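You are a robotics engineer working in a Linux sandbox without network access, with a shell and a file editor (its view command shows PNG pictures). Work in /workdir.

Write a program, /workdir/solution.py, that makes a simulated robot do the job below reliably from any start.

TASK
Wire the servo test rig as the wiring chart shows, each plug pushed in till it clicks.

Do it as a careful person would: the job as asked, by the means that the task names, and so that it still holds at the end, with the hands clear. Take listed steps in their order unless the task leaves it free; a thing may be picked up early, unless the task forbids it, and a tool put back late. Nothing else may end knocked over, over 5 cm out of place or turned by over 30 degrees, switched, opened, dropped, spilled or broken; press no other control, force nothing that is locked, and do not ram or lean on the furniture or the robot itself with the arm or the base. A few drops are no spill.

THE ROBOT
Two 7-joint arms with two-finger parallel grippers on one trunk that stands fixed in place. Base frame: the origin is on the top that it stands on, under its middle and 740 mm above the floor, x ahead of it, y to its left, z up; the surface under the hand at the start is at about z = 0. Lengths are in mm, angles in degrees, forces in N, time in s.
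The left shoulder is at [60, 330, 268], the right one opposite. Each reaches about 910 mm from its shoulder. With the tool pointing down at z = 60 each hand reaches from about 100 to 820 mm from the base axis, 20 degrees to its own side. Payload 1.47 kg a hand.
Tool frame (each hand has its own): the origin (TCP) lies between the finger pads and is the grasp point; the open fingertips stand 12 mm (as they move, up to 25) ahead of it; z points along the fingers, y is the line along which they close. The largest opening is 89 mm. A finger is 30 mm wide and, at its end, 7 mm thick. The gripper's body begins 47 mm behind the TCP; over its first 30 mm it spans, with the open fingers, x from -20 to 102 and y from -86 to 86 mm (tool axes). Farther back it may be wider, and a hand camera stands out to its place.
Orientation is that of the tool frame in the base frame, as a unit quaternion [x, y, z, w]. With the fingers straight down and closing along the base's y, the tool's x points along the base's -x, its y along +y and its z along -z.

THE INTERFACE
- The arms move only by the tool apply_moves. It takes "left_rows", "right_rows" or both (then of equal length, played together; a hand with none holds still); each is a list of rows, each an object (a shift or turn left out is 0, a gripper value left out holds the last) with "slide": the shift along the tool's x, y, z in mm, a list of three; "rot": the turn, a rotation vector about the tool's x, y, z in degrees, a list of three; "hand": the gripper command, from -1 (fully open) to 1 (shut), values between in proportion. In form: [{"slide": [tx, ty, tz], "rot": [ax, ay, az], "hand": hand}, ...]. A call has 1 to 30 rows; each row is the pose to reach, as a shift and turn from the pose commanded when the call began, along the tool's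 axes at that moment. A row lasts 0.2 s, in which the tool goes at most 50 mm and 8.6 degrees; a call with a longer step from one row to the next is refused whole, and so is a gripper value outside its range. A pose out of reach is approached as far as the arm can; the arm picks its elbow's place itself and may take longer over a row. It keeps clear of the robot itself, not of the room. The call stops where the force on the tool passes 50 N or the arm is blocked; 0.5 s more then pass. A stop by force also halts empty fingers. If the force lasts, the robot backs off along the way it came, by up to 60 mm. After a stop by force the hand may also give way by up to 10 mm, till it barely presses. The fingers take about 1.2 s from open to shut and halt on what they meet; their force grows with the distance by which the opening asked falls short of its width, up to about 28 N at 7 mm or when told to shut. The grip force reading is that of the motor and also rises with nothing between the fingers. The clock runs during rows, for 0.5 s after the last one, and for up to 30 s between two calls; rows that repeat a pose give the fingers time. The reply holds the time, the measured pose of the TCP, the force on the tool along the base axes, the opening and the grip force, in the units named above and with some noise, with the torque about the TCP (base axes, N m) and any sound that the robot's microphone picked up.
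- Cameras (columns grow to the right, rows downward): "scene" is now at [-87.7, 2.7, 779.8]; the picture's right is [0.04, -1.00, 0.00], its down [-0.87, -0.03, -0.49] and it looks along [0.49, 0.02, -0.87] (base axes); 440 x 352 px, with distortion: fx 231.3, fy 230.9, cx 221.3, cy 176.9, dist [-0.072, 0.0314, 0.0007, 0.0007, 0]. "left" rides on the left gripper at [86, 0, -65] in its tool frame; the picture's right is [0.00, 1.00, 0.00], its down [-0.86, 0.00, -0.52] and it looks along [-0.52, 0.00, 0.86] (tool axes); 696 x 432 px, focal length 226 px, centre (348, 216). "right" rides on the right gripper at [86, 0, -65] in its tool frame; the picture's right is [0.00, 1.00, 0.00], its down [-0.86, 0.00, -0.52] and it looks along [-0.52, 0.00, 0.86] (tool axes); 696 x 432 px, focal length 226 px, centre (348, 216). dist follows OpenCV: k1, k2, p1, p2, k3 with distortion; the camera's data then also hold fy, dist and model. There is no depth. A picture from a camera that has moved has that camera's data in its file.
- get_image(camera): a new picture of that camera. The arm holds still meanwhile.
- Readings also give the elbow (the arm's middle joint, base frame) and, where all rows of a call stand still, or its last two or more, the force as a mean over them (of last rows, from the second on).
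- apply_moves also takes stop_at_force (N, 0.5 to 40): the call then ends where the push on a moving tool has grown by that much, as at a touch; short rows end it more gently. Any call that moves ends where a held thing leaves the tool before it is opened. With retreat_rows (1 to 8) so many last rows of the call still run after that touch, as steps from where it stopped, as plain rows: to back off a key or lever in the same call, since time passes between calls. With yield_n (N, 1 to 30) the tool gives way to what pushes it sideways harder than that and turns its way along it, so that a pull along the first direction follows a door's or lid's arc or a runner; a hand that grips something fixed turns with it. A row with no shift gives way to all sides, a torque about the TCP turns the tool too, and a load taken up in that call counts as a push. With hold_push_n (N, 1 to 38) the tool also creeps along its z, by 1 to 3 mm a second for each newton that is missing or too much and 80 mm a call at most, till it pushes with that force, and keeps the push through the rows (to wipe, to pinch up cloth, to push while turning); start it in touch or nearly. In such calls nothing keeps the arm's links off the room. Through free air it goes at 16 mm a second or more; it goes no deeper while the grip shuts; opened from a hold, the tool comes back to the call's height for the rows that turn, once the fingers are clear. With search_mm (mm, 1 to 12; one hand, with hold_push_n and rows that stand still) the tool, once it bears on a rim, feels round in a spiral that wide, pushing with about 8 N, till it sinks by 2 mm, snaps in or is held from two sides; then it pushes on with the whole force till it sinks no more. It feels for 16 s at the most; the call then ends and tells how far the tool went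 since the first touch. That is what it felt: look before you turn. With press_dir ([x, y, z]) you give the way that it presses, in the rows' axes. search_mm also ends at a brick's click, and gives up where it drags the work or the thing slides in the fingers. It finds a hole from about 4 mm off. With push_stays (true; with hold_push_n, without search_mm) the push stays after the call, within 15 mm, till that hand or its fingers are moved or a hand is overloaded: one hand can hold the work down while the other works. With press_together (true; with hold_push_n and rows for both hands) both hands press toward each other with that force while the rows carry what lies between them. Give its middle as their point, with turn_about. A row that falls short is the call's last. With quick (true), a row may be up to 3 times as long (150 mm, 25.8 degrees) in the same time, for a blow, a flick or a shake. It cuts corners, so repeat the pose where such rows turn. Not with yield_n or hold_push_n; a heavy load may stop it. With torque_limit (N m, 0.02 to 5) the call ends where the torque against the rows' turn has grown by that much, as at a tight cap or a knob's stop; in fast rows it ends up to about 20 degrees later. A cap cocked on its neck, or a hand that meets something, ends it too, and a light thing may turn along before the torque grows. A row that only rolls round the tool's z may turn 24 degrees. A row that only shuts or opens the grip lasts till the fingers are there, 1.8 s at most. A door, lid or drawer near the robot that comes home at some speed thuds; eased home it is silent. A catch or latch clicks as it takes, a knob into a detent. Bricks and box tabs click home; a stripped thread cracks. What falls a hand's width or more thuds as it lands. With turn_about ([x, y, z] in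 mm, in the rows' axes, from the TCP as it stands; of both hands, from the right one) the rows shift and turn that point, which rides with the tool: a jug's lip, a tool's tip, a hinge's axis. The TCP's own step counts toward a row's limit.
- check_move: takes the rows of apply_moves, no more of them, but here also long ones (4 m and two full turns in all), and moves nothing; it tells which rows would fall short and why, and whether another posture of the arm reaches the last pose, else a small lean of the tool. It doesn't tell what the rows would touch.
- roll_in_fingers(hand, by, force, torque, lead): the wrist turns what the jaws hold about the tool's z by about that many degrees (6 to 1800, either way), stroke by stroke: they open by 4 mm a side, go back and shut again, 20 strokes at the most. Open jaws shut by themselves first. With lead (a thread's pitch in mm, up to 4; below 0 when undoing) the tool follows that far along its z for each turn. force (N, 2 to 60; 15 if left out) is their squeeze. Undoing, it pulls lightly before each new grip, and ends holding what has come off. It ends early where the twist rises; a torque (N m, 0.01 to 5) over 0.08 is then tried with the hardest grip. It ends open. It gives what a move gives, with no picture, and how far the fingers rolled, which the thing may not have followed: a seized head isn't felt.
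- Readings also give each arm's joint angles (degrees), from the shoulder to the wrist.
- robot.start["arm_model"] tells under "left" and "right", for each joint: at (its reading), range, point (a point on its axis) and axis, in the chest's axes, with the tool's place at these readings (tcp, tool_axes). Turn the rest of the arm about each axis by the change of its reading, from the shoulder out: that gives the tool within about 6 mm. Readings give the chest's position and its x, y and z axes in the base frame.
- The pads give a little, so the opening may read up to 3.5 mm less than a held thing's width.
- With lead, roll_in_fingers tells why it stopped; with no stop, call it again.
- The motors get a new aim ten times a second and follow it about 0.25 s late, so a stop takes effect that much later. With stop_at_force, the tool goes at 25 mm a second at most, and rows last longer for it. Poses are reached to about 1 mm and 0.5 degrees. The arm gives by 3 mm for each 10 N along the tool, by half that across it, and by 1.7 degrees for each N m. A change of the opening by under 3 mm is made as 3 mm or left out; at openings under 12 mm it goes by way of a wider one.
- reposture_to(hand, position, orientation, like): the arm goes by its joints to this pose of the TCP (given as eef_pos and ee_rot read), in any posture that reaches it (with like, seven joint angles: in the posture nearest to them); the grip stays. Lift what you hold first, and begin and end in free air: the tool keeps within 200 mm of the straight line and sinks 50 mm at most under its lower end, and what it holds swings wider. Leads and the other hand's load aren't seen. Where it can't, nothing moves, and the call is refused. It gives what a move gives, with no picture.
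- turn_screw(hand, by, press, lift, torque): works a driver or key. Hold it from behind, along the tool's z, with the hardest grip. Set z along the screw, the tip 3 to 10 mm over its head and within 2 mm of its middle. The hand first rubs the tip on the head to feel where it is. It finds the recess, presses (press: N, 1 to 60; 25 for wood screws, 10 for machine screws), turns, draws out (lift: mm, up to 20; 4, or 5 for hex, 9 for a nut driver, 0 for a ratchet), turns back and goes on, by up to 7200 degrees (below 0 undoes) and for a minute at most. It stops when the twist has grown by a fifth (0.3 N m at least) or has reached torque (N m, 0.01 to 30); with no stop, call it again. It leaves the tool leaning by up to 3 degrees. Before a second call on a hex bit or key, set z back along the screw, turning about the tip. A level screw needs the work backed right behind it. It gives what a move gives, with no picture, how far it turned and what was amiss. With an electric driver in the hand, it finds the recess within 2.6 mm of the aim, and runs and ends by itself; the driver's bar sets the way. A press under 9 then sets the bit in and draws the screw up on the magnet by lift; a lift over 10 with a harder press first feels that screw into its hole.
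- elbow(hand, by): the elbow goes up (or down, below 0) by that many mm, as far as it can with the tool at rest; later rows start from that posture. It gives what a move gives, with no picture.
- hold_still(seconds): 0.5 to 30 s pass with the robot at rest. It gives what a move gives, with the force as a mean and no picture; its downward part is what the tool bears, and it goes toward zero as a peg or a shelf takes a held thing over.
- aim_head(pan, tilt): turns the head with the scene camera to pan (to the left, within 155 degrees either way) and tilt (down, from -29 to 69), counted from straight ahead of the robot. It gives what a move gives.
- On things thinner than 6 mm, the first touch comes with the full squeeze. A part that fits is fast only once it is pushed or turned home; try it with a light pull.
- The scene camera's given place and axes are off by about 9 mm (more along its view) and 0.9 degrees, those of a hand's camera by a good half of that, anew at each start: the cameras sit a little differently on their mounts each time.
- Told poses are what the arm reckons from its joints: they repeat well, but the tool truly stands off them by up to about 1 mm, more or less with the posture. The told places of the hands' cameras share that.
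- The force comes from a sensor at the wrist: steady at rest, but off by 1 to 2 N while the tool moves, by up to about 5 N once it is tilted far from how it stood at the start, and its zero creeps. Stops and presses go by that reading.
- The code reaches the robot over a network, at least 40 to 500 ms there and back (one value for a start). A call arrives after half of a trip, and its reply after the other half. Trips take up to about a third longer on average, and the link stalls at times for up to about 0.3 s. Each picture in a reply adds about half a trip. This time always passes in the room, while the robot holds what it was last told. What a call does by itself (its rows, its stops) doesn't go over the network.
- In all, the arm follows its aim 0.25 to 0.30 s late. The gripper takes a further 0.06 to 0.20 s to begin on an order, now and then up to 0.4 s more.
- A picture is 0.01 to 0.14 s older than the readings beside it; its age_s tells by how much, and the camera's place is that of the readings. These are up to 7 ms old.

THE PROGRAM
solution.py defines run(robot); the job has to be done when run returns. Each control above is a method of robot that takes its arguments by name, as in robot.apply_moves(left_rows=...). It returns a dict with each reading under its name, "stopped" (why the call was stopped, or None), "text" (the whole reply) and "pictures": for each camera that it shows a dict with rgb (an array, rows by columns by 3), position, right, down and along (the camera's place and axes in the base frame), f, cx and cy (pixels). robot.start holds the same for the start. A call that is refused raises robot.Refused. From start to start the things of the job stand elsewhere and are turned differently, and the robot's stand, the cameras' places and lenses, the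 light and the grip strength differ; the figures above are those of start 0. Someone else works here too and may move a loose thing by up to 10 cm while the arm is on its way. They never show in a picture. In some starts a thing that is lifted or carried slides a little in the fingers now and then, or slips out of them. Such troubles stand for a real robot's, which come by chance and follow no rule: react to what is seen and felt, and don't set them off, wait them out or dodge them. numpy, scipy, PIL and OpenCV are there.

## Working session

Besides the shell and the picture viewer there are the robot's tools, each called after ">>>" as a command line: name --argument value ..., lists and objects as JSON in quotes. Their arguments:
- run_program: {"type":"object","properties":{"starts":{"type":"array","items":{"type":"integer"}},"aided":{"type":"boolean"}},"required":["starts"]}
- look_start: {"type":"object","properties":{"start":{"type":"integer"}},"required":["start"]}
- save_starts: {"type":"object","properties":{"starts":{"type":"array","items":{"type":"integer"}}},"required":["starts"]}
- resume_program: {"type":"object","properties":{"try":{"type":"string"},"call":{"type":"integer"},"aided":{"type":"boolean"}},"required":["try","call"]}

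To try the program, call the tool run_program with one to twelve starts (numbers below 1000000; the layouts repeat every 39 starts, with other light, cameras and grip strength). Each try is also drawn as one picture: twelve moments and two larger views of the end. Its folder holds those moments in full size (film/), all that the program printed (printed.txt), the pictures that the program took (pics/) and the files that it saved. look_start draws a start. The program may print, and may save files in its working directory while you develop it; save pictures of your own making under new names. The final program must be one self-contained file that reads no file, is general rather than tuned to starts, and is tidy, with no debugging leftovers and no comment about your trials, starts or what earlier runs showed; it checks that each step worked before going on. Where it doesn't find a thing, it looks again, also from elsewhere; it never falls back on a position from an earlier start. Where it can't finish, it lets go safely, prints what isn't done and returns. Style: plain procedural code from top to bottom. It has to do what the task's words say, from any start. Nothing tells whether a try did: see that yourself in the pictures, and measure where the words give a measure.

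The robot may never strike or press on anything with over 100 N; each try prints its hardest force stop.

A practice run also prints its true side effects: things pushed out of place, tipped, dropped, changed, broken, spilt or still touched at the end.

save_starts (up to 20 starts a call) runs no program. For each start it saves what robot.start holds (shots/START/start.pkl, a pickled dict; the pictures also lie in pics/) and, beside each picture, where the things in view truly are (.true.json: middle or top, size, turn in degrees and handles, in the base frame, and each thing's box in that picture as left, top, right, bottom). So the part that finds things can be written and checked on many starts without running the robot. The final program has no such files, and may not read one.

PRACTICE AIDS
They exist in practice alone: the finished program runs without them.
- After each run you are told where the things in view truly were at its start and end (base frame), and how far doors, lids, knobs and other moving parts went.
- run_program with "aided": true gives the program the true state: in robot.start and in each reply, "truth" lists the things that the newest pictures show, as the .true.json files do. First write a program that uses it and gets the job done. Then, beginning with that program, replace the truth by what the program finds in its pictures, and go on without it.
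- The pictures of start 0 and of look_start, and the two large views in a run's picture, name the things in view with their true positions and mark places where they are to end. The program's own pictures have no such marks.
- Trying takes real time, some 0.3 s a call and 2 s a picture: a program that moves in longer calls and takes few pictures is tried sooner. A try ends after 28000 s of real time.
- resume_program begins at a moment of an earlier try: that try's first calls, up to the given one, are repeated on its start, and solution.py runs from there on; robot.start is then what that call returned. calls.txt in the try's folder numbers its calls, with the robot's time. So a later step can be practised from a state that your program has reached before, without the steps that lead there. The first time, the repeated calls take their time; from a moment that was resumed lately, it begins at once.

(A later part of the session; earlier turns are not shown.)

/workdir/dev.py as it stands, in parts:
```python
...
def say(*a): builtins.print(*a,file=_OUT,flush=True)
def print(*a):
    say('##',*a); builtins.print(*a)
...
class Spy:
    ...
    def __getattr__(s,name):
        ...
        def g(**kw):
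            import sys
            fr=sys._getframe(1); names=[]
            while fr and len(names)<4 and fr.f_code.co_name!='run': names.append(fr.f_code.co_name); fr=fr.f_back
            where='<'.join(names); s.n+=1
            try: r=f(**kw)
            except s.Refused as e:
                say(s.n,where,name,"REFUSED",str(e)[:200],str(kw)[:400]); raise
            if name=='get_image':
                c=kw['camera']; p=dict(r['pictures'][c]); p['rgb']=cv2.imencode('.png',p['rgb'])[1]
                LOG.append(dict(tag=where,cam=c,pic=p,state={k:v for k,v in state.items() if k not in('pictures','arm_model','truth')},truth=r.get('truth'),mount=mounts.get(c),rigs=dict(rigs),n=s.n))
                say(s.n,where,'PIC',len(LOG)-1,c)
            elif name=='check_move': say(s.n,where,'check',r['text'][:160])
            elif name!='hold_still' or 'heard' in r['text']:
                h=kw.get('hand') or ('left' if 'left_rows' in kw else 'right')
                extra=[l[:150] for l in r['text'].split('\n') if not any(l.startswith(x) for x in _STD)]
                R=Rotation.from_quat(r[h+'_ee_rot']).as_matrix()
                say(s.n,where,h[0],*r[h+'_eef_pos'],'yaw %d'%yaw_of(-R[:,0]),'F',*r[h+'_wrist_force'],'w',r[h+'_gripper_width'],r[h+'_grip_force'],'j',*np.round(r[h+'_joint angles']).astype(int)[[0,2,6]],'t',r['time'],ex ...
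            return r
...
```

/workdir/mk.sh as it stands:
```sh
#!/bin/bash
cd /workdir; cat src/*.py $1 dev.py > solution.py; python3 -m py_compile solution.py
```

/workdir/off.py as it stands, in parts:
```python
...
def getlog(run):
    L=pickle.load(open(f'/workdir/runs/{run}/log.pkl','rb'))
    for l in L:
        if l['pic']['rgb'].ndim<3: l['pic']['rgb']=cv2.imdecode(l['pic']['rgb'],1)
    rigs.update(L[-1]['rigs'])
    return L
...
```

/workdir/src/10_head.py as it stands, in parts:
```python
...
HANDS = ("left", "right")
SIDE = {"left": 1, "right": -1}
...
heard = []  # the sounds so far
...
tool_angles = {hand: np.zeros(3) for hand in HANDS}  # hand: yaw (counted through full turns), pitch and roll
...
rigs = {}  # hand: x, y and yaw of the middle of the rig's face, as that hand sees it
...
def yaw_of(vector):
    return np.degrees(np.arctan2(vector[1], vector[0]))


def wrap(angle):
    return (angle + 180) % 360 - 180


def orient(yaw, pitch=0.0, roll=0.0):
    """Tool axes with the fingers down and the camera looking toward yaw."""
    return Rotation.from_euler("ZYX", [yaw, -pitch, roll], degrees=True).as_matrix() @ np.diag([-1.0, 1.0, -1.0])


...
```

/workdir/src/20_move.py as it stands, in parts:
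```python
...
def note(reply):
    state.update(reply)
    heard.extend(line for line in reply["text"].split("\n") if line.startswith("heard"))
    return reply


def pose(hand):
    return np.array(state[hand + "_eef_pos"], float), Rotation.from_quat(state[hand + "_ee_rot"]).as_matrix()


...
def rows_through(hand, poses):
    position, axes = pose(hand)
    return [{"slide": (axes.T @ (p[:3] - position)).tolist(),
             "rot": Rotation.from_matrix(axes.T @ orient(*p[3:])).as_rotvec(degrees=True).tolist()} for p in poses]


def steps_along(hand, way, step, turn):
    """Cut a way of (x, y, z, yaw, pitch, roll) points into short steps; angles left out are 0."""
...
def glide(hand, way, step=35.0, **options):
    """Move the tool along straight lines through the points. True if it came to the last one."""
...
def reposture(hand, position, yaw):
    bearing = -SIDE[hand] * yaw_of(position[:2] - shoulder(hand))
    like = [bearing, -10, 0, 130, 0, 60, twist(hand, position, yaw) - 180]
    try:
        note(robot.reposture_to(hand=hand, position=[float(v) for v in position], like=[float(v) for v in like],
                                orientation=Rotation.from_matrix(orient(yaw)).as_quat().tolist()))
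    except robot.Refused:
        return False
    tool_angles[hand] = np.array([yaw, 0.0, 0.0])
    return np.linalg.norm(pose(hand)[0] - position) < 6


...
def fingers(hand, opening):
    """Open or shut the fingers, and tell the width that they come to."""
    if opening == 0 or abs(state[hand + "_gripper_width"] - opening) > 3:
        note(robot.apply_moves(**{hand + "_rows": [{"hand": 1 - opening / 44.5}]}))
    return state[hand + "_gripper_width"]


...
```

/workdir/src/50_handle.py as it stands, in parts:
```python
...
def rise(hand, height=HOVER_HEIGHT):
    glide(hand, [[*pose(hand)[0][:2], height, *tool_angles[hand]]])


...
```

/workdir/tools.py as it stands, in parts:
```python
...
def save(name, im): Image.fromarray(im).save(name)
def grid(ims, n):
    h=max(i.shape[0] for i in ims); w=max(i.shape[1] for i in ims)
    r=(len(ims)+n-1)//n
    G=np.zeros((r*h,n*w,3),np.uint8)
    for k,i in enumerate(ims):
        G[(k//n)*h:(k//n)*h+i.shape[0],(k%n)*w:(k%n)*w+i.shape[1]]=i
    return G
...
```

>>> resume_program --try "012_start2" --call 405 --aided true

```text
start 2: the program ran to its end; ended at 746 s after 6 calls; force stops 0; side effects: rig lead1 a is still touched; picture: runs/014_start2/film.png
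truly, at the start (base frame, mm): power lead middle [240.0, -11.0, 3.0]; power plug middle [328.0, 49.0, 7.0], turned -78.0 degrees; power plug middle [345.0, -29.0, 7.0], turned -78.0 degrees; bus lead middle [292.0, 137.0, 3.0]; bus plug middle [393.0, 177.0, 7.0], turned -90.0 degrees; bus plug middle [392.0, 97.0, 7.0], turned -90.0 degrees; camera lead middle [254.0, -287.0, 3.0]; camera plug middle [355.0, -251.0, 7.0], turned -92.0 degrees; camera plug middle [351.0, -331.0, 7.0], turned -92.0 degrees; power lead middle [274.0, 333.0, 3.0]; power plug middle [381.0, 330.0, 7.0], turned -114.0 degrees; power plug middle [349.0, 257.0, 7.0], turned -114.0 degrees; bus lead middle [288.0, -140.0, 3.0]; bus plug middle [389.0, -100.0, 7.0], turned -91.0 degrees; bus plug middle [389.0, -180.0, 7.0], turned -91.0 degrees; wiring chart middle [625.0, 0.0, 133.0], turned -90.0 degrees
truly, at the end (base frame, mm): power lead middle [331.0, 109.0, 21.0]; power plug middle [428.0, 146.0, 37.0], turned -90.0 degrees; power plug middle [428.0, 73.0, 37.0], turned -90.0 degrees; bus lead middle [304.0, -88.0, 13.0]; bus plug middle [425.0, -27.0, 38.0], turned -90.0 degrees; bus plug middle [333.0, -229.0, 7.0], turned -150.0 degrees; camera lead middle [333.0, -39.0, 19.0]; camera plug middle [428.0, 23.0, 36.0], turned -90.0 degrees; camera plug middle [428.0, -101.0, 37.0], turned -90.0 degrees; power lead middle [332.0, 236.0, 21.0]; power plug middle [428.0, 278.0, 37.0], turned -90.0 degrees; power plug middle [428.0, 194.0, 37.0], turned -90.0 degrees; bus plug middle [402.0, -536.0, 7.0], turned -85.0 degrees; wiring chart middle [625.0, 0.0, 133.0], turned -90.0 degrees
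^^^^^^^^^^^^^^^^^^^^^^^^^^^^^^^^^^^^^^^^^^^^^^
  File "solution.py", line 210, in glide
    reply = note(robot.apply_moves(**{hand + "_rows": rows_through(hand, part)}, **options))
                 ~~~~~~~~~~~~~~~~~^^^^^^^^^^^^^^^^^^^^^^^^^^^^^^^^^^^^^^^^^^^^^^^^^^^^^^^^^
  File "solution.py", line 891, in g
    try: r=f(**kw)
           ~^^^^^^
           ~~~~~~~~~~~~^^
Refused: row 1 steps farther than a row can; nothing moved
```

```bash
cd /workdir && grep REFUSED runs/014_start2/log.txt
```

```text
6 glide apply_moves REFUSED row 1 steps farther than a row can; nothing moved {'right_rows': [{'slide': [7.23927207009812, 0.05963859395897332, 1.1692565633706677], 'rot': [0.043887568008148796, -9.17459408892776, 0.39476217662429297]}, {'slide': [14.478544140196297, 0.1192771879179471, 2.3385131267413444], 'rot': [-0.03540130076092431, -9.174872924264434, 0.4267611384725389]}, {'slide': [21.717816210294416, 0.17891578187692042, 3.507769690112012], 'rot': [-0.11468999109760
```

```bash
cd /workdir && python3 - <<'E'
p='src/20_move.py'; s=open(p).read()
s=s.replace('''    heard.extend(line for line in reply["text"].split("\\n") if line.startswith("heard"))
''','''    heard.extend(line for line in reply["text"].split("\\n") if line.startswith("heard"))
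    for hand in HANDS:
        yaw, pitch, roll = Rotation.from_matrix(pose(hand)[1] @ orient(0)).as_euler("ZYX", degrees=True)
        tool_angles[hand] = np.array([tool_angles[hand][0] + wrap(yaw - tool_angles[hand][0]), -pitch, roll])
''')
s=s.replace('''        position, axes = pose(hand)
        asked = part[-1][3:]
        roll_pitch_yaw = Rotation.from_matrix(axes @ orient(0)).as_euler("ZYX", degrees=True)
        tool_angles[hand] = np.array([asked[0] + wrap(roll_pitch_yaw[0] - asked[0]), -roll_pitch_yaw[1], roll_pitch_yaw[2]])
        if reply["stopped"] or np.linalg.norm(position - part[-1][:3]) > 6 or np.linalg.norm(tool_angles[hand] - asked) > 4:
''','''        miss = np.r_[pose(hand)[0], tool_angles[hand]] - part[-1]
        if reply["stopped"] or np.linalg.norm(miss[:3]) > 6 or np.linalg.norm(miss[3:]) > 4:
''')
s=s.replace('''    tool_angles[hand] = np.array([yaw, 0.0, 0.0])
    return np.linalg''','''    tool_angles[hand][0] = yaw + wrap(tool_angles[hand][0] - yaw)
    return np.linalg''')
open(p,'w').write(s)
p='dev.py'; s=open(p).read()
s=s.replace("'yaw %d'%yaw_of(-R[:,0]),","'yaw %d'%yaw_of(-R[:,0])+(' pitch %.1f'%np.degrees(np.arcsin(-R[2,0])) if abs(R[2,0])>0.012 else ''),")
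open(p,'w').write(s)
E
cat > ex8.py <<'E'
def shoulder(hand): return np.array([60.,SIDE[hand]*330])
def tell(tag):
    T=robot.get_image(camera='right')['truth']
    for q in T:
        if q['name']=='bus plug' and q['centre'][2]>20: say(tag,q['centre'],q['tilt'],q['foot_top_z'])
def run(r):
    global robot
    robot=r; note(r.start); h='right'
    rigs[h]=np.array([442.2,-0.3,0])
    for mode in ('search10','turn','push','rows'):
        glide(h,[[395,-27.3,57,0,0],[407,-27.3,57,0,0]],step=10)
        tell('pre '+mode)
        if mode=='search10': rep=note(robot.apply_moves(right_rows=[{}]*5,hold_push_n=10,search_mm=4,press_dir=[-1,0,0]))
        if mode=='turn': rep=note(robot.apply_moves(right_rows=[{}]*5,hold_push_n=22,search_mm=4,press_dir=[-1,0,0],turn_about=[-30,0,20]))
        if mode=='push': rep=note(robot.apply_moves(right_rows=[{}]*15,hold_push_n=22,press_dir=[-1,0,0]))
        if mode=='rows': glide(h,[[432,-27.3,57,0,0]],step=2,stop_at_force=22)
        tell('post')
        glide(h,[[424,-27.3,57,0,0],[395,-27.3,57,0,0]],step=5)
E
./mk.sh ex8.py
```

```text
(no output)
```

>>> resume_program --try "012_start2" --call 405 --aided true

```text
start 2: the program ran to its end; ended at 786 s after 20 calls; force stops 0; side effects: rig lead1 a is still touched; picture: runs/015_start2/film.png
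truly, at the start (base frame, mm): power lead middle [240.0, -11.0, 3.0]; power plug middle [328.0, 49.0, 7.0], turned -78.0 degrees; power plug middle [345.0, -29.0, 7.0], turned -78.0 degrees; bus lead middle [292.0, 137.0, 3.0]; bus plug middle [393.0, 177.0, 7.0], turned -90.0 degrees; bus plug middle [392.0, 97.0, 7.0], turned -90.0 degrees; camera lead middle [254.0, -287.0, 3.0]; camera plug middle [355.0, -251.0, 7.0], turned -92.0 degrees; camera plug middle [351.0, -331.0, 7.0], turned -92.0 degrees; power lead middle [274.0, 333.0, 3.0]; power plug middle [381.0, 330.0, 7.0], turned -114.0 degrees; power plug middle [349.0, 257.0, 7.0], turned -114.0 degrees; bus lead middle [288.0, -140.0, 3.0]; bus plug middle [389.0, -100.0, 7.0], turned -91.0 degrees; bus plug middle [389.0, -180.0, 7.0], turned -91.0 degrees; wiring chart middle [625.0, 0.0, 133.0], turned -90.0 degrees
truly, at the end (base frame, mm): power lead middle [331.0, 109.0, 21.0]; power plug middle [428.0, 146.0, 37.0], turned -90.0 degrees; power plug middle [428.0, 73.0, 37.0], turned -90.0 degrees; bus lead middle [289.0, -89.0, 12.0]; bus plug middle [399.0, -29.0, 35.0], turned -90.0 degrees; bus plug middle [334.0, -226.0, 8.0], turned -151.0 degrees; camera lead middle [333.0, -39.0, 19.0]; camera plug middle [428.0, 23.0, 36.0], turned -89.0 degrees; camera plug middle [428.0, -101.0, 37.0], turned -90.0 degrees; power lead middle [332.0, 236.0, 21.0]; power plug middle [428.0, 278.0, 37.0], turned -90.0 degrees; power plug middle [428.0, 194.0, 37.0], turned -90.0 degrees; bus plug middle [402.0, -536.0, 7.0], turned -85.0 degrees; bus plug middle [409.0, -628.0, 9.0], turned -84.0 degrees; wiring chart middle [625.0, 0.0, 133.0], turned -90.0 degrees
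```

```bash
cd /workdir && grep -v PIC runs/015_start2/log.txt | cut -c1-330
```

```text
1 glide r 407.1 -26.9 57.4 yaw 0 F 0.1 -0.1 -0.2 w 16.7 27.5 j 44 -2 -139 t 730.7 
pre search10 [412.0, -27.0, 38.0] 86 [29.0, 46.0]
3  r 420.4 -26.9 57.6 yaw 0 F -6.0 5.5 -7.2 w 16.7 27.9 j 40 0 -142 t 749.2 ['the right tool went since the first touch: [3.7, -0.3, -0.2]']
post [425.0, -27.0, 38.0] 86 [29.0, 46.0]
5 glide r 400.6 -30.4 61.5 yaw 0 F 0.4 -0.3 -0.4 w 17.1 28.0 j 42 0 -138 t 752.2 
6 glide r 407.0 -27.5 56.7 yaw 0 F 0.2 -0.2 -0.2 w 17.1 27.5 j 41 0 -139 t 753.8 
pre turn [413.0, -28.0, 36.0] 82 [25.0, 46.0]
8  r 417.7 -26.9 60.7 yaw 0 pitch -1.6 F 0.5 -0.4 -0.3 w 16.7 27.2 j 38 1 -141 t 764.5 ['the right tool went since the first touch: [5.7, 0.2, 4.2]', 'stopped in row 5 (right hand): it sank and bears again, or is held from two sides; the commanded pose is now the measured one']
post [423.0, -27.0, 40.0] 80 [29.0, 51.0]
10 glide r 394.6 -27.8 57.6 yaw 0 F 0.5 -0.5 -0.2 w 16.7 28.2 j 40 2 -137 t 767.6 
11 glide r 407.0 -27.4 56.5 yaw 0 F 0.2 -0.3 0.1 w 16.7 27.8 j 39 2 -138 t 769.2 
pre push [413.0, -27.0, 36.0] 82 [25.0, 46.0]
13  r 412.6 -26.1 56.1 yaw 0 pitch -1.0 F -20.5 -2.3 7.0 w 16.7 27.7 j 38 2 -140 t 773.5 
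post [418.0, -26.0, 35.0] 81 [24.0, 46.0]
15 glide r 405.8 -28.2 57.1 yaw 0 pitch 1.4 F 0.4 -0.4 -0.1 w 16.7 27.7 j 39 2 -137 t 776.9 
16 glide r 407.7 -27.1 56.9 yaw 0 F -0.1 -0.2 -0.2 w 16.7 27.8 j 39 2 -138 t 778.7 
pre rows [411.0, -27.0, 37.0] 85 [27.0, 46.0]
18 glide r 415.7 -26.1 58.4 yaw 0 F -3.0 -1.0 5.4 w 16.7 28.0 j 38 3 -139 t 782.5 ["stopped in row 12 (right hand): the force on the tool changed by as much as was asked; the commanded pose now lies on the row's line, as far along as "]
post [419.0, -26.0, 38.0] 84 [29.0, 48.0]
20 glide r 395.3 -28.9 55.0 yaw 0 F 0.3 -0.2 -0.1 w 16.7 27.7 j 38 3 -137 t 785.6 
```

```bash
cd /workdir && cat > ex8.py <<'E'
def shoulder(hand): return np.array([60.,SIDE[hand]*330])
def tell(tag):
    T=robot.get_image(camera='right')['truth']; p=pose('right')[0]
    for q in T:
        if q['name']=='bus plug' and np.linalg.norm(q['centre'][:2]-p[:2])<30: say(tag,np.round(q['centre']-p,1),q['centre'],q['tilt'],q['foot_top_z'])
def run(r):
    global robot
    robot=r; note(r.start); h='right'
    rigs[h]=np.array([442.2,-0.3,0])
    tell('open'); fingers(h,0); tell('shut')
    p=pose(h)[0]; yaw=tool_angles[h][0]
    for z in (25.5,24,22.5):
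        glide(h,[[*p[:2],z,yaw]]); tell('press')
    glide(h,[[*p[:2],60,yaw]]); tell('lifted')
    glide(h,[[385,-27.3,70,0,0],[395,-27.3,56,0,0],[407,-27.3,56,0,0]],step=10); tell('pre')
    rep=note(robot.apply_moves(right_rows=[{}]*5,hold_push_n=22,search_mm=4,press_dir=[-1,0,0])); tell('post')
E
./mk.sh ex8.py
```

```text
(no output)
```

>>> resume_program --try "012_start2" --call 402 --aided true

```text
start 2: the program ran to its end; ended at 746 s after 15 calls; force stops 0; side effects: rig lead1 a is still touched; picture: runs/016_start2/film.png
truly, at the start (base frame, mm): power lead middle [240.0, -11.0, 3.0]; power plug middle [328.0, 49.0, 7.0], turned -78.0 degrees; power plug middle [345.0, -29.0, 7.0], turned -78.0 degrees; bus lead middle [292.0, 137.0, 3.0]; bus plug middle [393.0, 177.0, 7.0], turned -90.0 degrees; bus plug middle [392.0, 97.0, 7.0], turned -90.0 degrees; camera lead middle [254.0, -287.0, 3.0]; camera plug middle [355.0, -251.0, 7.0], turned -92.0 degrees; camera plug middle [351.0, -331.0, 7.0], turned -92.0 degrees; power lead middle [274.0, 333.0, 3.0]; power plug middle [381.0, 330.0, 7.0], turned -114.0 degrees; power plug middle [349.0, 257.0, 7.0], turned -114.0 degrees; bus lead middle [288.0, -140.0, 3.0]; bus plug middle [389.0, -100.0, 7.0], turned -91.0 degrees; bus plug middle [389.0, -180.0, 7.0], turned -91.0 degrees; wiring chart middle [625.0, 0.0, 133.0], turned -90.0 degrees
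truly, at the end (base frame, mm): power lead middle [331.0, 109.0, 21.0]; power plug middle [428.0, 146.0, 37.0], turned -90.0 degrees; power plug middle [428.0, 73.0, 37.0], turned -90.0 degrees; bus lead middle [304.0, -87.0, 15.0]; bus plug middle [424.0, -27.0, 39.0], turned -90.0 degrees; bus plug middle [333.0, -228.0, 8.0], turned -151.0 degrees; camera lead middle [333.0, -39.0, 19.0]; camera plug middle [428.0, 23.0, 36.0], turned -90.0 degrees; camera plug middle [428.0, -101.0, 37.0], turned -90.0 degrees; power lead middle [332.0, 236.0, 21.0]; power plug middle [428.0, 278.0, 37.0], turned -90.0 degrees; power plug middle [428.0, 194.0, 37.0], turned -90.0 degrees; bus lead middle [306.0, -593.0, 5.0]; bus plug middle [402.0, -536.0, 7.0], turned -85.0 degrees; bus plug middle [409.0, -628.0, 9.0], turned -84.0 degrees; wiring chart middle [625.0, 0.0, 133.0], turned -90.0 degrees
```

```bash
cd /workdir && grep -v PIC runs/016_start2/log.txt | cut -c1-330
```

```text
open [  5.2   1.3 -19.4] [350.0, -28.0, 8.0] 86 [-1.0, 17.0]
2 fingers r 344.9 -29.0 27.7 yaw 12 F 0.1 -0.1 0.4 w 16.7 28.1 j 48 -1 -147 t 725.3 
shut [  5.1   1.  -19.7] [350.0, -28.0, 8.0] 86 [-1.0, 17.0]
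4 glide r 345.1 -28.9 27.6 yaw 12 F -1.1 -1.3 4.5 w 16.7 27.9 j 48 -1 -147 t 727.0 
press [  4.9   0.9 -19.6] [350.0, -28.0, 8.0] 86 [-1.0, 17.0]
6 glide r 345.7 -28.5 27.7 yaw 12 F -2.2 -2.2 12.7 w 16.7 27.5 j 48 -1 -146 t 728.8 
press [  5.3   1.5 -19.7] [351.0, -27.0, 8.0] 86 [-1.0, 16.0]
8 glide r 346.3 -27.8 27.2 yaw 12 pitch 0.7 F -2.9 -4.6 22.6 w 16.7 27.8 j 48 -1 -146 t 730.5 
press [  5.7   1.8 -20.2] [352.0, -26.0, 7.0] 87 [-1.0, 16.0]
10 glide r 342.5 -30.9 48.9 yaw 12 pitch -1.5 F 0.3 -0.5 0.0 w 16.7 28.1 j 47 0 -147 t 732.2 
lifted [  4.5   0.9 -19.9] [347.0, -30.0, 29.0] 85 [20.0, 39.0]
12 glide r 407.3 -26.8 56.6 yaw 0 F 0.2 -0.4 -0.1 w 16.7 28.4 j 44 -3 -140 t 735.5 
pre [  5.7  -0.2 -19.6] [413.0, -27.0, 37.0] 87 [28.0, 45.0]
14  r 420.9 -26.7 58.7 yaw 0 pitch -4.2 F -1.6 -1.2 0.3 w 16.7 27.3 j 40 -1 -144 t 745.4 ['the right tool went since the first touch: [4.4, 0.0, 1.6]', 'stopped in row 5 (right hand): it sank and bears again, or is held from two sides; the commanded pose is now the measured one']
post [  3.1  -0.3 -19.7] [424.0, -27.0, 39.0] 83 [29.0, 49.0]
```

```bash
cd /workdir && cat > tmp/v5.py <<'E'
exec(open('/workdir/off.py').read())
L=getlog('012_start2')
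for i in (25,26,27,32,33,59,60,66,67):
    print(i,L[i]['tag'],L[i]['state']['time'])
    for q in L[i]['truth']:
        if q['name']=='bus lead': print('   ',q['corners'],q['top_z'])
        if q['name']=='bus plug': print('      ',q['centre'],q['tilt'],q['foot_top_z'])
tools.save('tmp/v5.png',tools.grid([cv2.resize(L[i]['pic']['rgb'][::-1,::-1],None,fx=1.0,fy=1.0) for i in (26,32,60,67)],2))
E
python3 tmp/v5.py; cat runs/007_start2/log.txt | grep -A14 'dragged' | cut -c1-200
```

```text
25 look<pinch<move_lead<clear_ways 143.2
    [[369.0, 177.0, 7.0], [247.0, 170.0, 2.0], [241.0, 106.0, 2.0], [369.0, 97.0, 7.0]] 7.0
       [393.0, 177.0, 7.0] 90 [0.0, 14.0]
       [392.0, 97.0, 7.0] 90 [0.0, 14.0]
    [[366.0, -100.0, 7.0], [244.0, -107.0, 2.0], [238.0, -170.0, 2.0], [365.0, -180.0, 7.0]] 7.0
       [389.0, -100.0, 7.0] 90 [0.0, 14.0]
       [389.0, -180.0, 7.0] 90 [0.0, 14.0]
26 look<view<table_maps<find_loose_leads 175.4
    [[369.0, 177.0, 7.0], [247.0, 170.0, 2.0], [241.0, 106.0, 2.0], [369.0, 97.0, 7.0]] 7.0
       [393.0, 177.0, 7.0] 90 [0.0, 14.0]
       [392.0, 97.0, 7.0] 90 [0.0, 14.0]
    [[378.0, -538.0, 7.0], [262.0, -560.0, 2.0], [264.0, -633.0, 2.0], [386.0, -630.0, 13.0]] 15.0
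       [402.0, -536.0, 7.0] 89 [0.0, 14.0]
       [409.0, -628.0, 9.0] 81 [-2.0, 20.0]
27 look<view<table_maps<find_loose_leads 180.9
    [[369.0, 177.0, 7.0], [247.0, 170.0, 2.0], [241.0, 106.0, 2.0], [369.0, 97.0, 7.0]] 7.0
       [393.0, 177.0, 7.0] 90 [0.0, 14.0]
       [392.0, 97.0, 7.0] 90 [0.0, 14.0]
    [[378.0, -538.0, 7.0], [262.0, -560.0, 2.0], [264.0, -633.0, 2.0], [386.0, -630.0, 13.0]] 15.0
       [402.0, -536.0, 7.0] 89 [0.0, 14.0]
       [409.0, -628.0, 9.0] 81 [-2.0, 20.0]
32 look<view<table_maps<find_loose_leads 255.6
    [[347.0, -400.0, 9.0], [236.0, -439.0, 2.0], [249.0, -511.0, 2.0], [372.0, -504.0, 11.0]] 12.0
       [370.0, -395.0, 8.0] 87 [-1.0, 16.0]
       [395.0, -502.0, 8.0] 83 [-1.0, 18.0]
    [[378.0, -538.0, 7.0], [262.0, -560.0, 2.0], [264.0, -633.0, 2.0], [386.0, -630.0, 13.0]] 15.0
       [402.0, -536.0, 7.0] 89 [0.0, 14.0]
       [409.0, -628.0, 9.0] 81 [-2.0, 20.0]
33 look<view<table_maps<find_loose_leads 261.1
    [[347.0, -400.0, 9.0], [236.0, -439.0, 2.0], [249.0, -511.0, 2.0], [372.0, -504.0, 11.0]] 12.0
       [370.0, -395.0, 8.0] 87 [-1.0, 16.0]
       [395.0, -502.0, 8.0] 83 [-1.0, 18.0]
    [[378.0, -538.0, 7.0], [262.0, -560.0, 2.0], [264.0, -633.0, 2.0], [386.0, -630.0, 13.0]] 15.0
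       [402.0, -536.0, 7.0] 89 [0.0, 14.0]
       [409.0, -628.0, 9.0] 81 [-2.0, 20.0]
59 look<view<table_maps<find_again 612.1
    [[347.0, -400.0, 9.0], [236.0, -439.0, 2.0], [249.0, -511.0, 2.0], [372.0, -504.0, 11.0]] 12.0
       [370.0, -395.0, 8.0] 87 [-1.0, 16.0]
       [395.0, -502.0, 8.0] 83 [-1.0, 18.0]
    [[378.0, -538.0, 7.0], [262.0, -560.0, 2.0], [264.0, -633.0, 2.0], [386.0, -630.0, 13.0]] 15.0
       [402.0, -536.0, 7.0] 89 [0.0, 14.0]
       [409.0, -628.0, 9.0] 81 [-2.0, 20.0]
60 look<grasp<plug_in<wire 622.8
    [[347.0, -400.0, 9.0], [236.0, -439.0, 2.0], [249.0, -511.0, 2.0], [372.0, -504.0, 11.0]] 12.0
       [370.0, -395.0, 8.0] 87 [-1.0, 16.0]
       [395.0, -502.0, 8.0] 83 [-1.0, 18.0]
    [[378.0, -538.0, 7.0], [262.0, -560.0, 2.0], [264.0, -633.0, 2.0], [386.0, -630.0, 13.0]] 15.0
       [402.0, -536.0, 7.0] 89 [0.0, 14.0]
       [409.0, -628.0, 9.0] 81 [-2.0, 20.0]
66 look<view<table_maps<find_loose_leads 698.6
    [[217.0, -65.0, 2.0], [218.0, -149.0, 2.0], [315.0, -218.0, 9.0], [327.0, -33.0, 9.0]] 10.0
       [350.0, -28.0, 8.0] 86 [-1.0, 17.0]
       [331.0, -235.0, 8.0] 87 [-1.0, 16.0]
    [[378.0, -538.0, 7.0], [262.0, -560.0, 2.0], [264.0, -633.0, 2.0], [386.0, -630.0, 13.0]] 15.0
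       [402.0, -536.0, 7.0] 89 [0.0, 14.0]
       [409.0, -628.0, 9.0] 81 [-2.0, 20.0]
67 look<grasp<plug_in<wire 717.4
    [[217.0, -65.0, 2.0], [218.0, -149.0, 2.0], [315.0, -218.0, 9.0], [327.0, -33.0, 9.0]] 10.0
       [350.0, -28.0, 8.0] 86 [-1.0, 17.0]
       [331.0, -235.0, 8.0] 87 [-1.0, 16.0]
    [[378.0, -538.0, 7.0], [262.0, -560.0, 2.0], [264.0, -633.0, 2.0], [386.0, -630.0, 13.0]] 15.0
       [402.0, -536.0, 7.0] 89 [0.0, 14.0]
       [409.0, -628.0, 9.0] 81 [-2.0, 20.0]
===== dragged 10 p(328,49,7|12,90) p(345,-29,7|12,90) b(277,178,7|14,90) b(294,76,7|10,90) c(427,-101,37|1,86) c(241,-299,7|269,90) p(381,330,7|-24,90) p(349,257,7|-24,90) b(389,-100,7|-1,90) b(389,-1
move [ 230 -200  200] right -> [266.2, -310.5, 210.8] F [0.2, -0.2, 0.1] M [0.04, 0.04, 0.02] w 25.8 0.1 t 121.8  ['right hand out of reach, approached as far as the arm can: row 7 (row 7: joint 2, 7 
move [182.5  97.  100. ] left -> [183.2, 97.4, 99.9] F [-0.2, 0.2, -0.4] M [-0.03, -0.01, 0.0] w 1.5 28.1 t 123.8  
move [182.5  97.  170. ] left -> [182.9, 96.7, 170.1] F [-0.1, 0.2, -0.4] M [-0.02, -0.03, 0.01] w 1.1 27.3 t 127.5  
move [182.5  97.  240. ] left -> [181.5, 97.1, 239.9] F [0.3, 0.4, -0.8] M [-0.06, 0.05, 0.0] w 1.1 27.9 t 131.1  
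move [300 120 240] left -> [300.5, 119.9, 239.6] F [0.1, 0.4, -0.6] M [-0.06, 0.0, -0.01] w 1.1 27.8 t 135.5  
move [270 120 180] left -> [269.1, 120.3, 180.5] F [0.1, 0.0, -0.1] M [0.0, 0.03, 0.0] w 1.1 27.6 t 139.1  
move [150 120  30] left -> [149.9, 120.6, 30.1] F [0.3, 0.4, -0.3] M [-0.04, 0.02, 0.0] w 1.1 27.8 t 144.4  
open left -> [150.0, 120.7, 30.2] F [0.1, 0.3, -0.2] M [-0.03, 0.02, 0.01] w 26.2 0.0 t 147.6  
move [147.  120.7 100.2] left -> [145.8, 120.8, 100.4] F [0.2, -0.1, -0.2] M [0.02, 0.02, 0.01] w 26.2 0.0 t 148.9  
move [300 400 220] left -> [300.8, 400.5, 220.1] F [-0.1, 0.0, -0.1] M [0.0, -0.02, 0.0] w 26.2 0.0 t 152.2  
move [ 300 -420  220] right -> [300.3, -420.7, 220.8] F [0.4, -0.1, 0.2] M [0.01, 0.07, 0.0] w 25.8 0.2 t 154.4  
===== relaid 10 p(328,49,7|12,90) p(345,-29,7|12,90) b(302,165,7|-3,90) b(318,111,7|9,90) c(427,-101,37|1,86) c(241,-299,7|269,90) p(381,330,7|-24,90) p(349,257,7|-24,90) b(389,-100,7|-1,90) b(389,-18
```

View /workdir/tmp/v5.png

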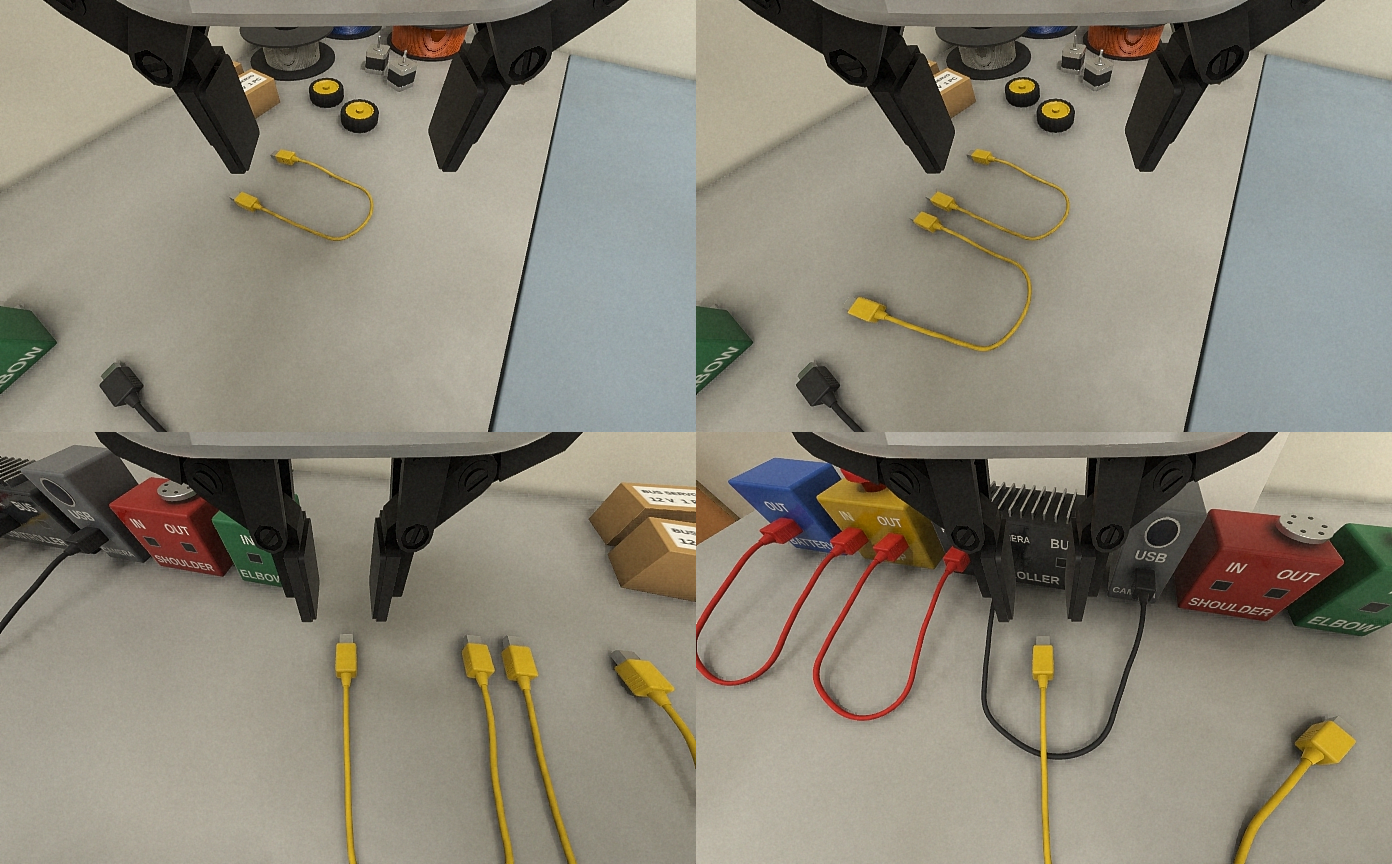

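```bash
cd /workdir && cat > ex8.py <<'E'
def shoulder(hand): return np.array([60.,SIDE[hand]*330])
def tell(tag):
    T=robot.get_image(camera='right')['truth']; p=pose('right')[0]
    for q in T:
        if q['name']=='bus plug' and np.linalg.norm(q['centre'][:2]-p[:2])<30: say(tag,np.round(q['centre']-p,1),q['centre'],q['tilt'],q['foot_top_z'])
def at(back,pitch,dz=0):
    R=orient(0,pitch)@orient(0).T
    return [*(np.array([442.2-back,-27.3,36+dz])+R@np.array([-18,0,19.5])),0,pitch]
def run(r):
    global robot
    robot=r; note(r.start); h='right'
    rigs[h]=np.array([442.2,-0.3,0])
    for mode,pitch in (('search',4),('search',6),('push',4),('rows',4),('search',8),('search',10),('search',2),('push',6),('push',2)):
        glide(h,[at(25,pitch),at(17,pitch)],step=10)
        tell('pre %s %d'%(mode,pitch))
        d=(pose(h)[1].T@[1,0,0]).tolist()
        if mode=='search': rep=note(robot.apply_moves(right_rows=[{}]*5,hold_push_n=22,search_mm=4,press_dir=d))
        if mode=='push': rep=note(robot.apply_moves(right_rows=[{}]*20,hold_push_n=22,press_dir=d))
        if mode=='rows': glide(h,[at(-8,pitch)],step=2,stop_at_force=22)
        tell('post')
        glide(h,[at(5,pitch),at(25,pitch)],step=5)
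E
./mk.sh ex8.py
```

```text
(no output)
```

>>> resume_program --try "012_start2" --call 405 --aided true

```text
start 2: the program ran to its end; ended at 813 s after 45 calls; force stops 0; side effects: rig lead1 a is still touched; picture: runs/017_start2/film.png
truly, at the start (base frame, mm): power lead middle [240.0, -11.0, 3.0]; power plug middle [328.0, 49.0, 7.0], turned -78.0 degrees; power plug middle [345.0, -29.0, 7.0], turned -78.0 degrees; bus lead middle [292.0, 137.0, 3.0]; bus plug middle [393.0, 177.0, 7.0], turned -90.0 degrees; bus plug middle [392.0, 97.0, 7.0], turned -90.0 degrees; camera lead middle [254.0, -287.0, 3.0]; camera plug middle [355.0, -251.0, 7.0], turned -92.0 degrees; camera plug middle [351.0, -331.0, 7.0], turned -92.0 degrees; power lead middle [274.0, 333.0, 3.0]; power plug middle [381.0, 330.0, 7.0], turned -114.0 degrees; power plug middle [349.0, 257.0, 7.0], turned -114.0 degrees; bus lead middle [288.0, -140.0, 3.0]; bus plug middle [389.0, -100.0, 7.0], turned -91.0 degrees; bus plug middle [389.0, -180.0, 7.0], turned -91.0 degrees; wiring chart middle [625.0, 0.0, 133.0], turned -90.0 degrees
truly, at the end (base frame, mm): power lead middle [331.0, 109.0, 21.0]; power plug middle [428.0, 146.0, 37.0], turned -90.0 degrees; power plug middle [428.0, 73.0, 37.0], turned -90.0 degrees; bus lead middle [297.0, -88.0, 11.0]; bus plug middle [415.0, -28.0, 35.0], turned -91.0 degrees; bus plug middle [334.0, -227.0, 8.0], turned -148.0 degrees; camera lead middle [333.0, -39.0, 19.0]; camera plug middle [428.0, 22.0, 36.0], turned -89.0 degrees; camera plug middle [428.0, -101.0, 36.0], turned -91.0 degrees; power lead middle [332.0, 236.0, 21.0]; power plug middle [428.0, 278.0, 37.0], turned -90.0 degrees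; power plug middle [428.0, 194.0, 37.0], turned -90.0 degrees; bus plug middle [402.0, -536.0, 7.0], turned -85.0 degrees; bus plug middle [409.0, -628.0, 9.0], turned -84.0 degrees; wiring chart middle [625.0, 0.0, 133.0], turned -90.0 degrees
```

```bash
cd /workdir && grep -v PIC runs/017_start2/log.txt | sed -e 's/ w [0-9.]* [0-9.]* j.* t / t /; s/the commanded pose.*//; s/the right tool went since the first touch://' | cut -c1-250
```

```text
1 glide r 405.8 -27.7 54.7 yaw 0 pitch 4.2 F 0.2 -0.6 -0.3 t 730.3 
pre search 4 [  6.2  -0.3 -19.7] [412.0, -28.0, 35.0] 90 [28.0, 42.0]
3  r 424.6 -26.6 56.5 yaw 0 pitch 1.7 F -1.5 0.1 0.9 t 734.8 [' [9.4, 0.0, 1.2]', 'heard: snap', 'stopped in row 5 (right hand): it sank and bears again, or is held from two sides; 
post [  5.4  -0.4 -19.5] [430.0, -27.0, 37.0] 88 [29.0, 45.0]
5 glide r 397.6 -27.8 53.8 yaw 0 pitch 3.9 F 0.2 -0.1 -0.1 t 737.5 ['heard: pop']
6 glide r 405.6 -27.5 53.6 yaw 0 pitch 6.2 F 0.1 0.1 -0.1 t 738.9 
pre search 6 [  7.4   0.5 -19.6] [413.0, -27.0, 34.0] 92 [26.0, 42.0]
8  r 424.2 -26.9 56.0 yaw 0 pitch 2.9 F -1.5 -0.4 1.0 t 743.8 [' [10.4, 0.0, 1.7]', 'heard: snap', 'stopped in row 5 (right hand): it sank and bears again, or is held from two sides; 
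post [  5.8  -0.1 -20. ] [430.0, -27.0, 36.0] 89 [29.0, 44.0]
10 glide r 397.2 -26.9 53.6 yaw 0 pitch 5.6 F 0.8 -0.2 0.0 t 746.5 ['heard: pop']
11 glide r 406.5 -27.0 54.5 yaw 0 pitch 4.4 F 0.1 -0.3 0.1 t 748.0 
pre push 4 [  6.5   0.  -19.5] [413.0, -27.0, 35.0] 91 [28.0, 42.0]
13  r 424.5 -26.8 55.3 yaw 0 pitch 3.4 F -22.7 -4.2 11.9 t 753.3 ['heard: snap']
post [  6.5  -0.2 -19.3] [431.0, -27.0, 36.0] 91 [28.0, 43.0]
15 glide r 408.2 -28.4 52.3 yaw 0 pitch 4.7 F 0.2 -0.2 0.1 t 756.0 ['heard: pop']
16 glide r 406.3 -26.9 54.9 yaw 0 pitch 4.4 F 0.0 -0.4 -0.1 t 757.7 
pre rows 4 [  6.7  -0.1 -19.9] [413.0, -27.0, 35.0] 91 [28.0, 43.0]
18 glide r 424.2 -26.7 55.1 yaw 0 pitch 3.4 F -12.6 -2.6 7.2 t 761.8 ['heard: snap']
post [  6.8  -0.3 -19.1] [431.0, -27.0, 36.0] 91 [28.0, 43.0]
20 glide r 404.4 -28.2 52.9 yaw 0 pitch 4.4 F 0.6 -0.5 -0.2 t 764.5 ['heard: pop']
21 glide r 404.5 -26.7 52.5 yaw 0 pitch 8.0 F 0.3 -0.1 0.3 t 766.0 
pre search 8 [  7.5  -0.3 -18.5] [412.0, -27.0, 34.0] 95 [24.0, 43.0]
23  r 424.8 -27.2 55.4 yaw 0 pitch 2.6 F -1.2 0.1 -0.1 t 771.6 [' [12.2, -0.5, 2.7]', 'heard: snap', 'stopped in row 5 (right hand): it sank and bears again, or is held from two sides; 
post [  6.2   0.2 -19.4] [431.0, -27.0, 36.0] 90 [29.0, 43.0]
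25 glide r 397.0 -27.0 53.2 yaw 0 pitch 7.8 F 0.0 -0.2 0.0 t 774.4 ['heard: pop']
26 glide r 403.8 -27.1 51.8 yaw 0 pitch 9.8 F 0.0 -0.1 0.3 t 775.8 
pre search 10 [  8.2   0.1 -18.8] [412.0, -27.0, 33.0] 97 [23.0, 44.0]
28  r 424.9 -27.1 55.4 yaw 0 pitch 2.2 F -1.4 0.1 0.4 t 782.2 [' [13.1, 0.0, 3.8]', 'heard: snap', 'stopped in row 5 (right hand): it sank and bears again, or is held from two sides; 
post [  5.1   0.1 -19.4] [430.0, -27.0, 36.0] 90 [29.0, 43.0]
30 glide r 396.5 -27.1 52.2 yaw 0 pitch 9.9 F 0.2 -0.1 0.3 t 784.9 ['heard: pop']
31 glide r 406.2 -27.8 54.9 yaw 0 pitch 2.1 F -0.2 -0.3 0.3 t 786.6 
pre search 2 [  5.8  -0.2 -19.9] [412.0, -28.0, 35.0] 88 [27.0, 43.0]
33  r 421.2 -26.9 57.1 yaw 0 F -1.4 -0.7 0.2 t 790.7 [' [8.3, 0.6, 2.7]', 'stopped in row 5 (right hand): it sank and bears again, or is held from two sides; 
post [  4.8  -0.1 -20.1] [426.0, -27.0, 37.0] 87 [29.0, 46.0]
35 glide r 398.4 -26.9 55.3 yaw 0 pitch 1.7 F 0.1 0.1 -0.1 t 793.2 
36 glide r 405.4 -27.4 53.1 yaw 0 pitch 6.0 F 0.1 -0.1 0.1 t 794.7 
pre push 6 [  7.6   0.4 -19.1] [413.0, -27.0, 34.0] 92 [26.0, 42.0]
38  r 419.4 -27.0 54.4 yaw 0 pitch 5.3 F -22.5 -4.8 12.2 t 800.0 
post [  6.6   0.  -19.4] [426.0, -27.0, 35.0] 92 [27.0, 43.0]
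40 glide r 418.5 -26.8 53.5 yaw 0 pitch 7.6 F 18.8 4.6 -5.3 t 802.5 
41 glide r 395.3 -28.8 53.3 yaw 0 pitch 1.3 F 0.4 -0.3 0.2 t 804.4 
pre push 2 [  5.7  -0.2 -19.3] [401.0, -29.0, 34.0] 89 [26.0, 41.0]
43  r 412.8 -28.0 53.7 yaw 1 F -22.0 -2.9 10.1 t 809.7 
post [  5.2   0.  -19.7] [418.0, -28.0, 34.0] 88 [26.0, 42.0]
45 glide r 408.7 -28.0 54.6 yaw 0 pitch 2.9 F 0.1 -0.1 -0.1 t 812.4 
```

```bash
cd /workdir && cat > ex8.py <<'E'
def shoulder(hand): return np.array([60.,SIDE[hand]*330])
def tell(tag):
    T=robot.get_image(camera='scene')['truth']; p=pose('right')[0]
    say(tag,np.round(p),[(np.round(q['centre']-p*[1,1,0]).tolist(),q['tilt'],q['yaw']+90) for q in T if q['name']=='bus plug' and q['centre'][1]<-300],[q['top_z'] for q in T if q['name']=='bus lead' and q['centre'][1]<-300])
def run(r):
    global robot
    robot=r; note(r.start); h='right'
    tell('hang')
    glide(h,[[480,-600,280,-90]],step=25); tell('hang')
    for x,z in ((480,240),(440,222),(400,205),(370,185),(330,140),(290,85),(250,29)):
        glide(h,[[x,-600,z,-90]],step=20); tell('lay')
    fingers(h,20); rise(h,190); tell('end')
E
./mk.sh ex8.py
```

```text
(no output)
```

>>> resume_program --try "012_start2" --call 103 --aided true

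```text
start 2: the program ran to its end; ended at 180 s after 20 calls; force stops 0; side effects: none; picture: runs/018_start2/film.png
truly, at the start (base frame, mm): power lead middle [240.0, -11.0, 3.0]; power plug middle [328.0, 49.0, 7.0], turned -78.0 degrees; power plug middle [345.0, -29.0, 7.0], turned -78.0 degrees; bus lead middle [292.0, 137.0, 3.0]; bus plug middle [393.0, 177.0, 7.0], turned -90.0 degrees; bus plug middle [392.0, 97.0, 7.0], turned -90.0 degrees; camera lead middle [254.0, -287.0, 3.0]; camera plug middle [355.0, -251.0, 7.0], turned -92.0 degrees; camera plug middle [351.0, -331.0, 7.0], turned -92.0 degrees; power lead middle [274.0, 333.0, 3.0]; power plug middle [381.0, 330.0, 7.0], turned -114.0 degrees; power plug middle [349.0, 257.0, 7.0], turned -114.0 degrees; bus lead middle [288.0, -140.0, 3.0]; bus plug middle [389.0, -100.0, 7.0], turned -91.0 degrees; bus plug middle [389.0, -180.0, 7.0], turned -91.0 degrees; wiring chart middle [625.0, 0.0, 133.0], turned -90.0 degrees
truly, at the end (base frame, mm): power lead middle [240.0, -11.0, 3.0]; power plug middle [328.0, 49.0, 7.0], turned -78.0 degrees; power plug middle [345.0, -29.0, 7.0], turned -78.0 degrees; bus lead middle [292.0, 137.0, 3.0]; bus plug middle [393.0, 177.0, 7.0], turned -90.0 degrees; bus plug middle [392.0, 97.0, 7.0], turned -90.0 degrees; camera lead middle [254.0, -287.0, 3.0]; camera plug middle [355.0, -251.0, 7.0], turned -92.0 degrees; camera plug middle [351.0, -331.0, 7.0], turned -92.0 degrees; power lead middle [274.0, 333.0, 3.0]; power plug middle [381.0, 330.0, 7.0], turned -114.0 degrees; power plug middle [349.0, 257.0, 7.0], turned -114.0 degrees; bus lead middle [305.0, -597.0, 3.0]; bus plug middle [402.0, -546.0, 7.0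], turned -89.0 degrees; bus plug middle [408.0, -637.0, 7.0], turned -86.0 degrees; spare wheel middle [360.0, -770.0, 13.0], turned 40.0 degrees
```

```bash
cd /workdir && grep -v -E 'PIC|glide' runs/018_start2/log.txt | cut -c1-250
```

```text
hang [ 403. -599.  280.] [([-10.0, 56.0, 103.0], 8, -2.0), ([-21.0, -27.0, 97.0], 10, 0.0)] [256.0]
hang [ 480. -600.  280.] [([-60.0, 38.0, 113.0], 24, 1.0), ([-64.0, -48.0, 111.0], 25, 2.0)] [256.0]
lay [ 480. -599.  240.] [([-46.0, 47.0, 68.0], 19, -1.0), ([-50.0, -40.0, 64.0], 20, 1.0)] [216.0]
lay [ 440. -600.  222.] [([-24.0, 48.0, 46.0], 11, 0.0), ([-26.0, -31.0, 40.0], 12, 0.0)] [198.0]
lay [ 399. -600.  205.] [([-13.0, 40.0, 27.0], 8, 0.0), ([-3.0, -66.0, 26.0], 11, -1.0)] [182.0]
lay [ 370. -600.  184.] [([25.0, 42.0, 22.0], 35, -2.0), ([17.0, -31.0, 21.0], 39, 8.0)] [160.0]
lay [ 330. -600.  141.] [([77.0, 46.0, 10.0], 75, -8.0), ([48.0, -31.0, 10.0], 77, 12.0)] [117.0]
lay [ 290. -600.   85.] [([137.0, 49.0, 8.0], 87, -1.0), ([140.0, -30.0, 7.0], 90, 10.0)] [61.0]
lay [ 250. -600.   29.] [([149.0, 53.0, 7.0], 90, 0.0), ([155.0, -37.0, 7.0], 90, 5.0)] [7.0]
18 fingers r 250.1 -600.1 28.9 yaw -90 F 0.5 -0.4 0.3 w 19.8 0.1 j 31 -94 -107 t 177.4 
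end [ 250. -600.  190.] [([152.0, 54.0, 7.0], 90, 1.0), ([158.0, -37.0, 7.0], 90, 4.0)] [7.0]
```

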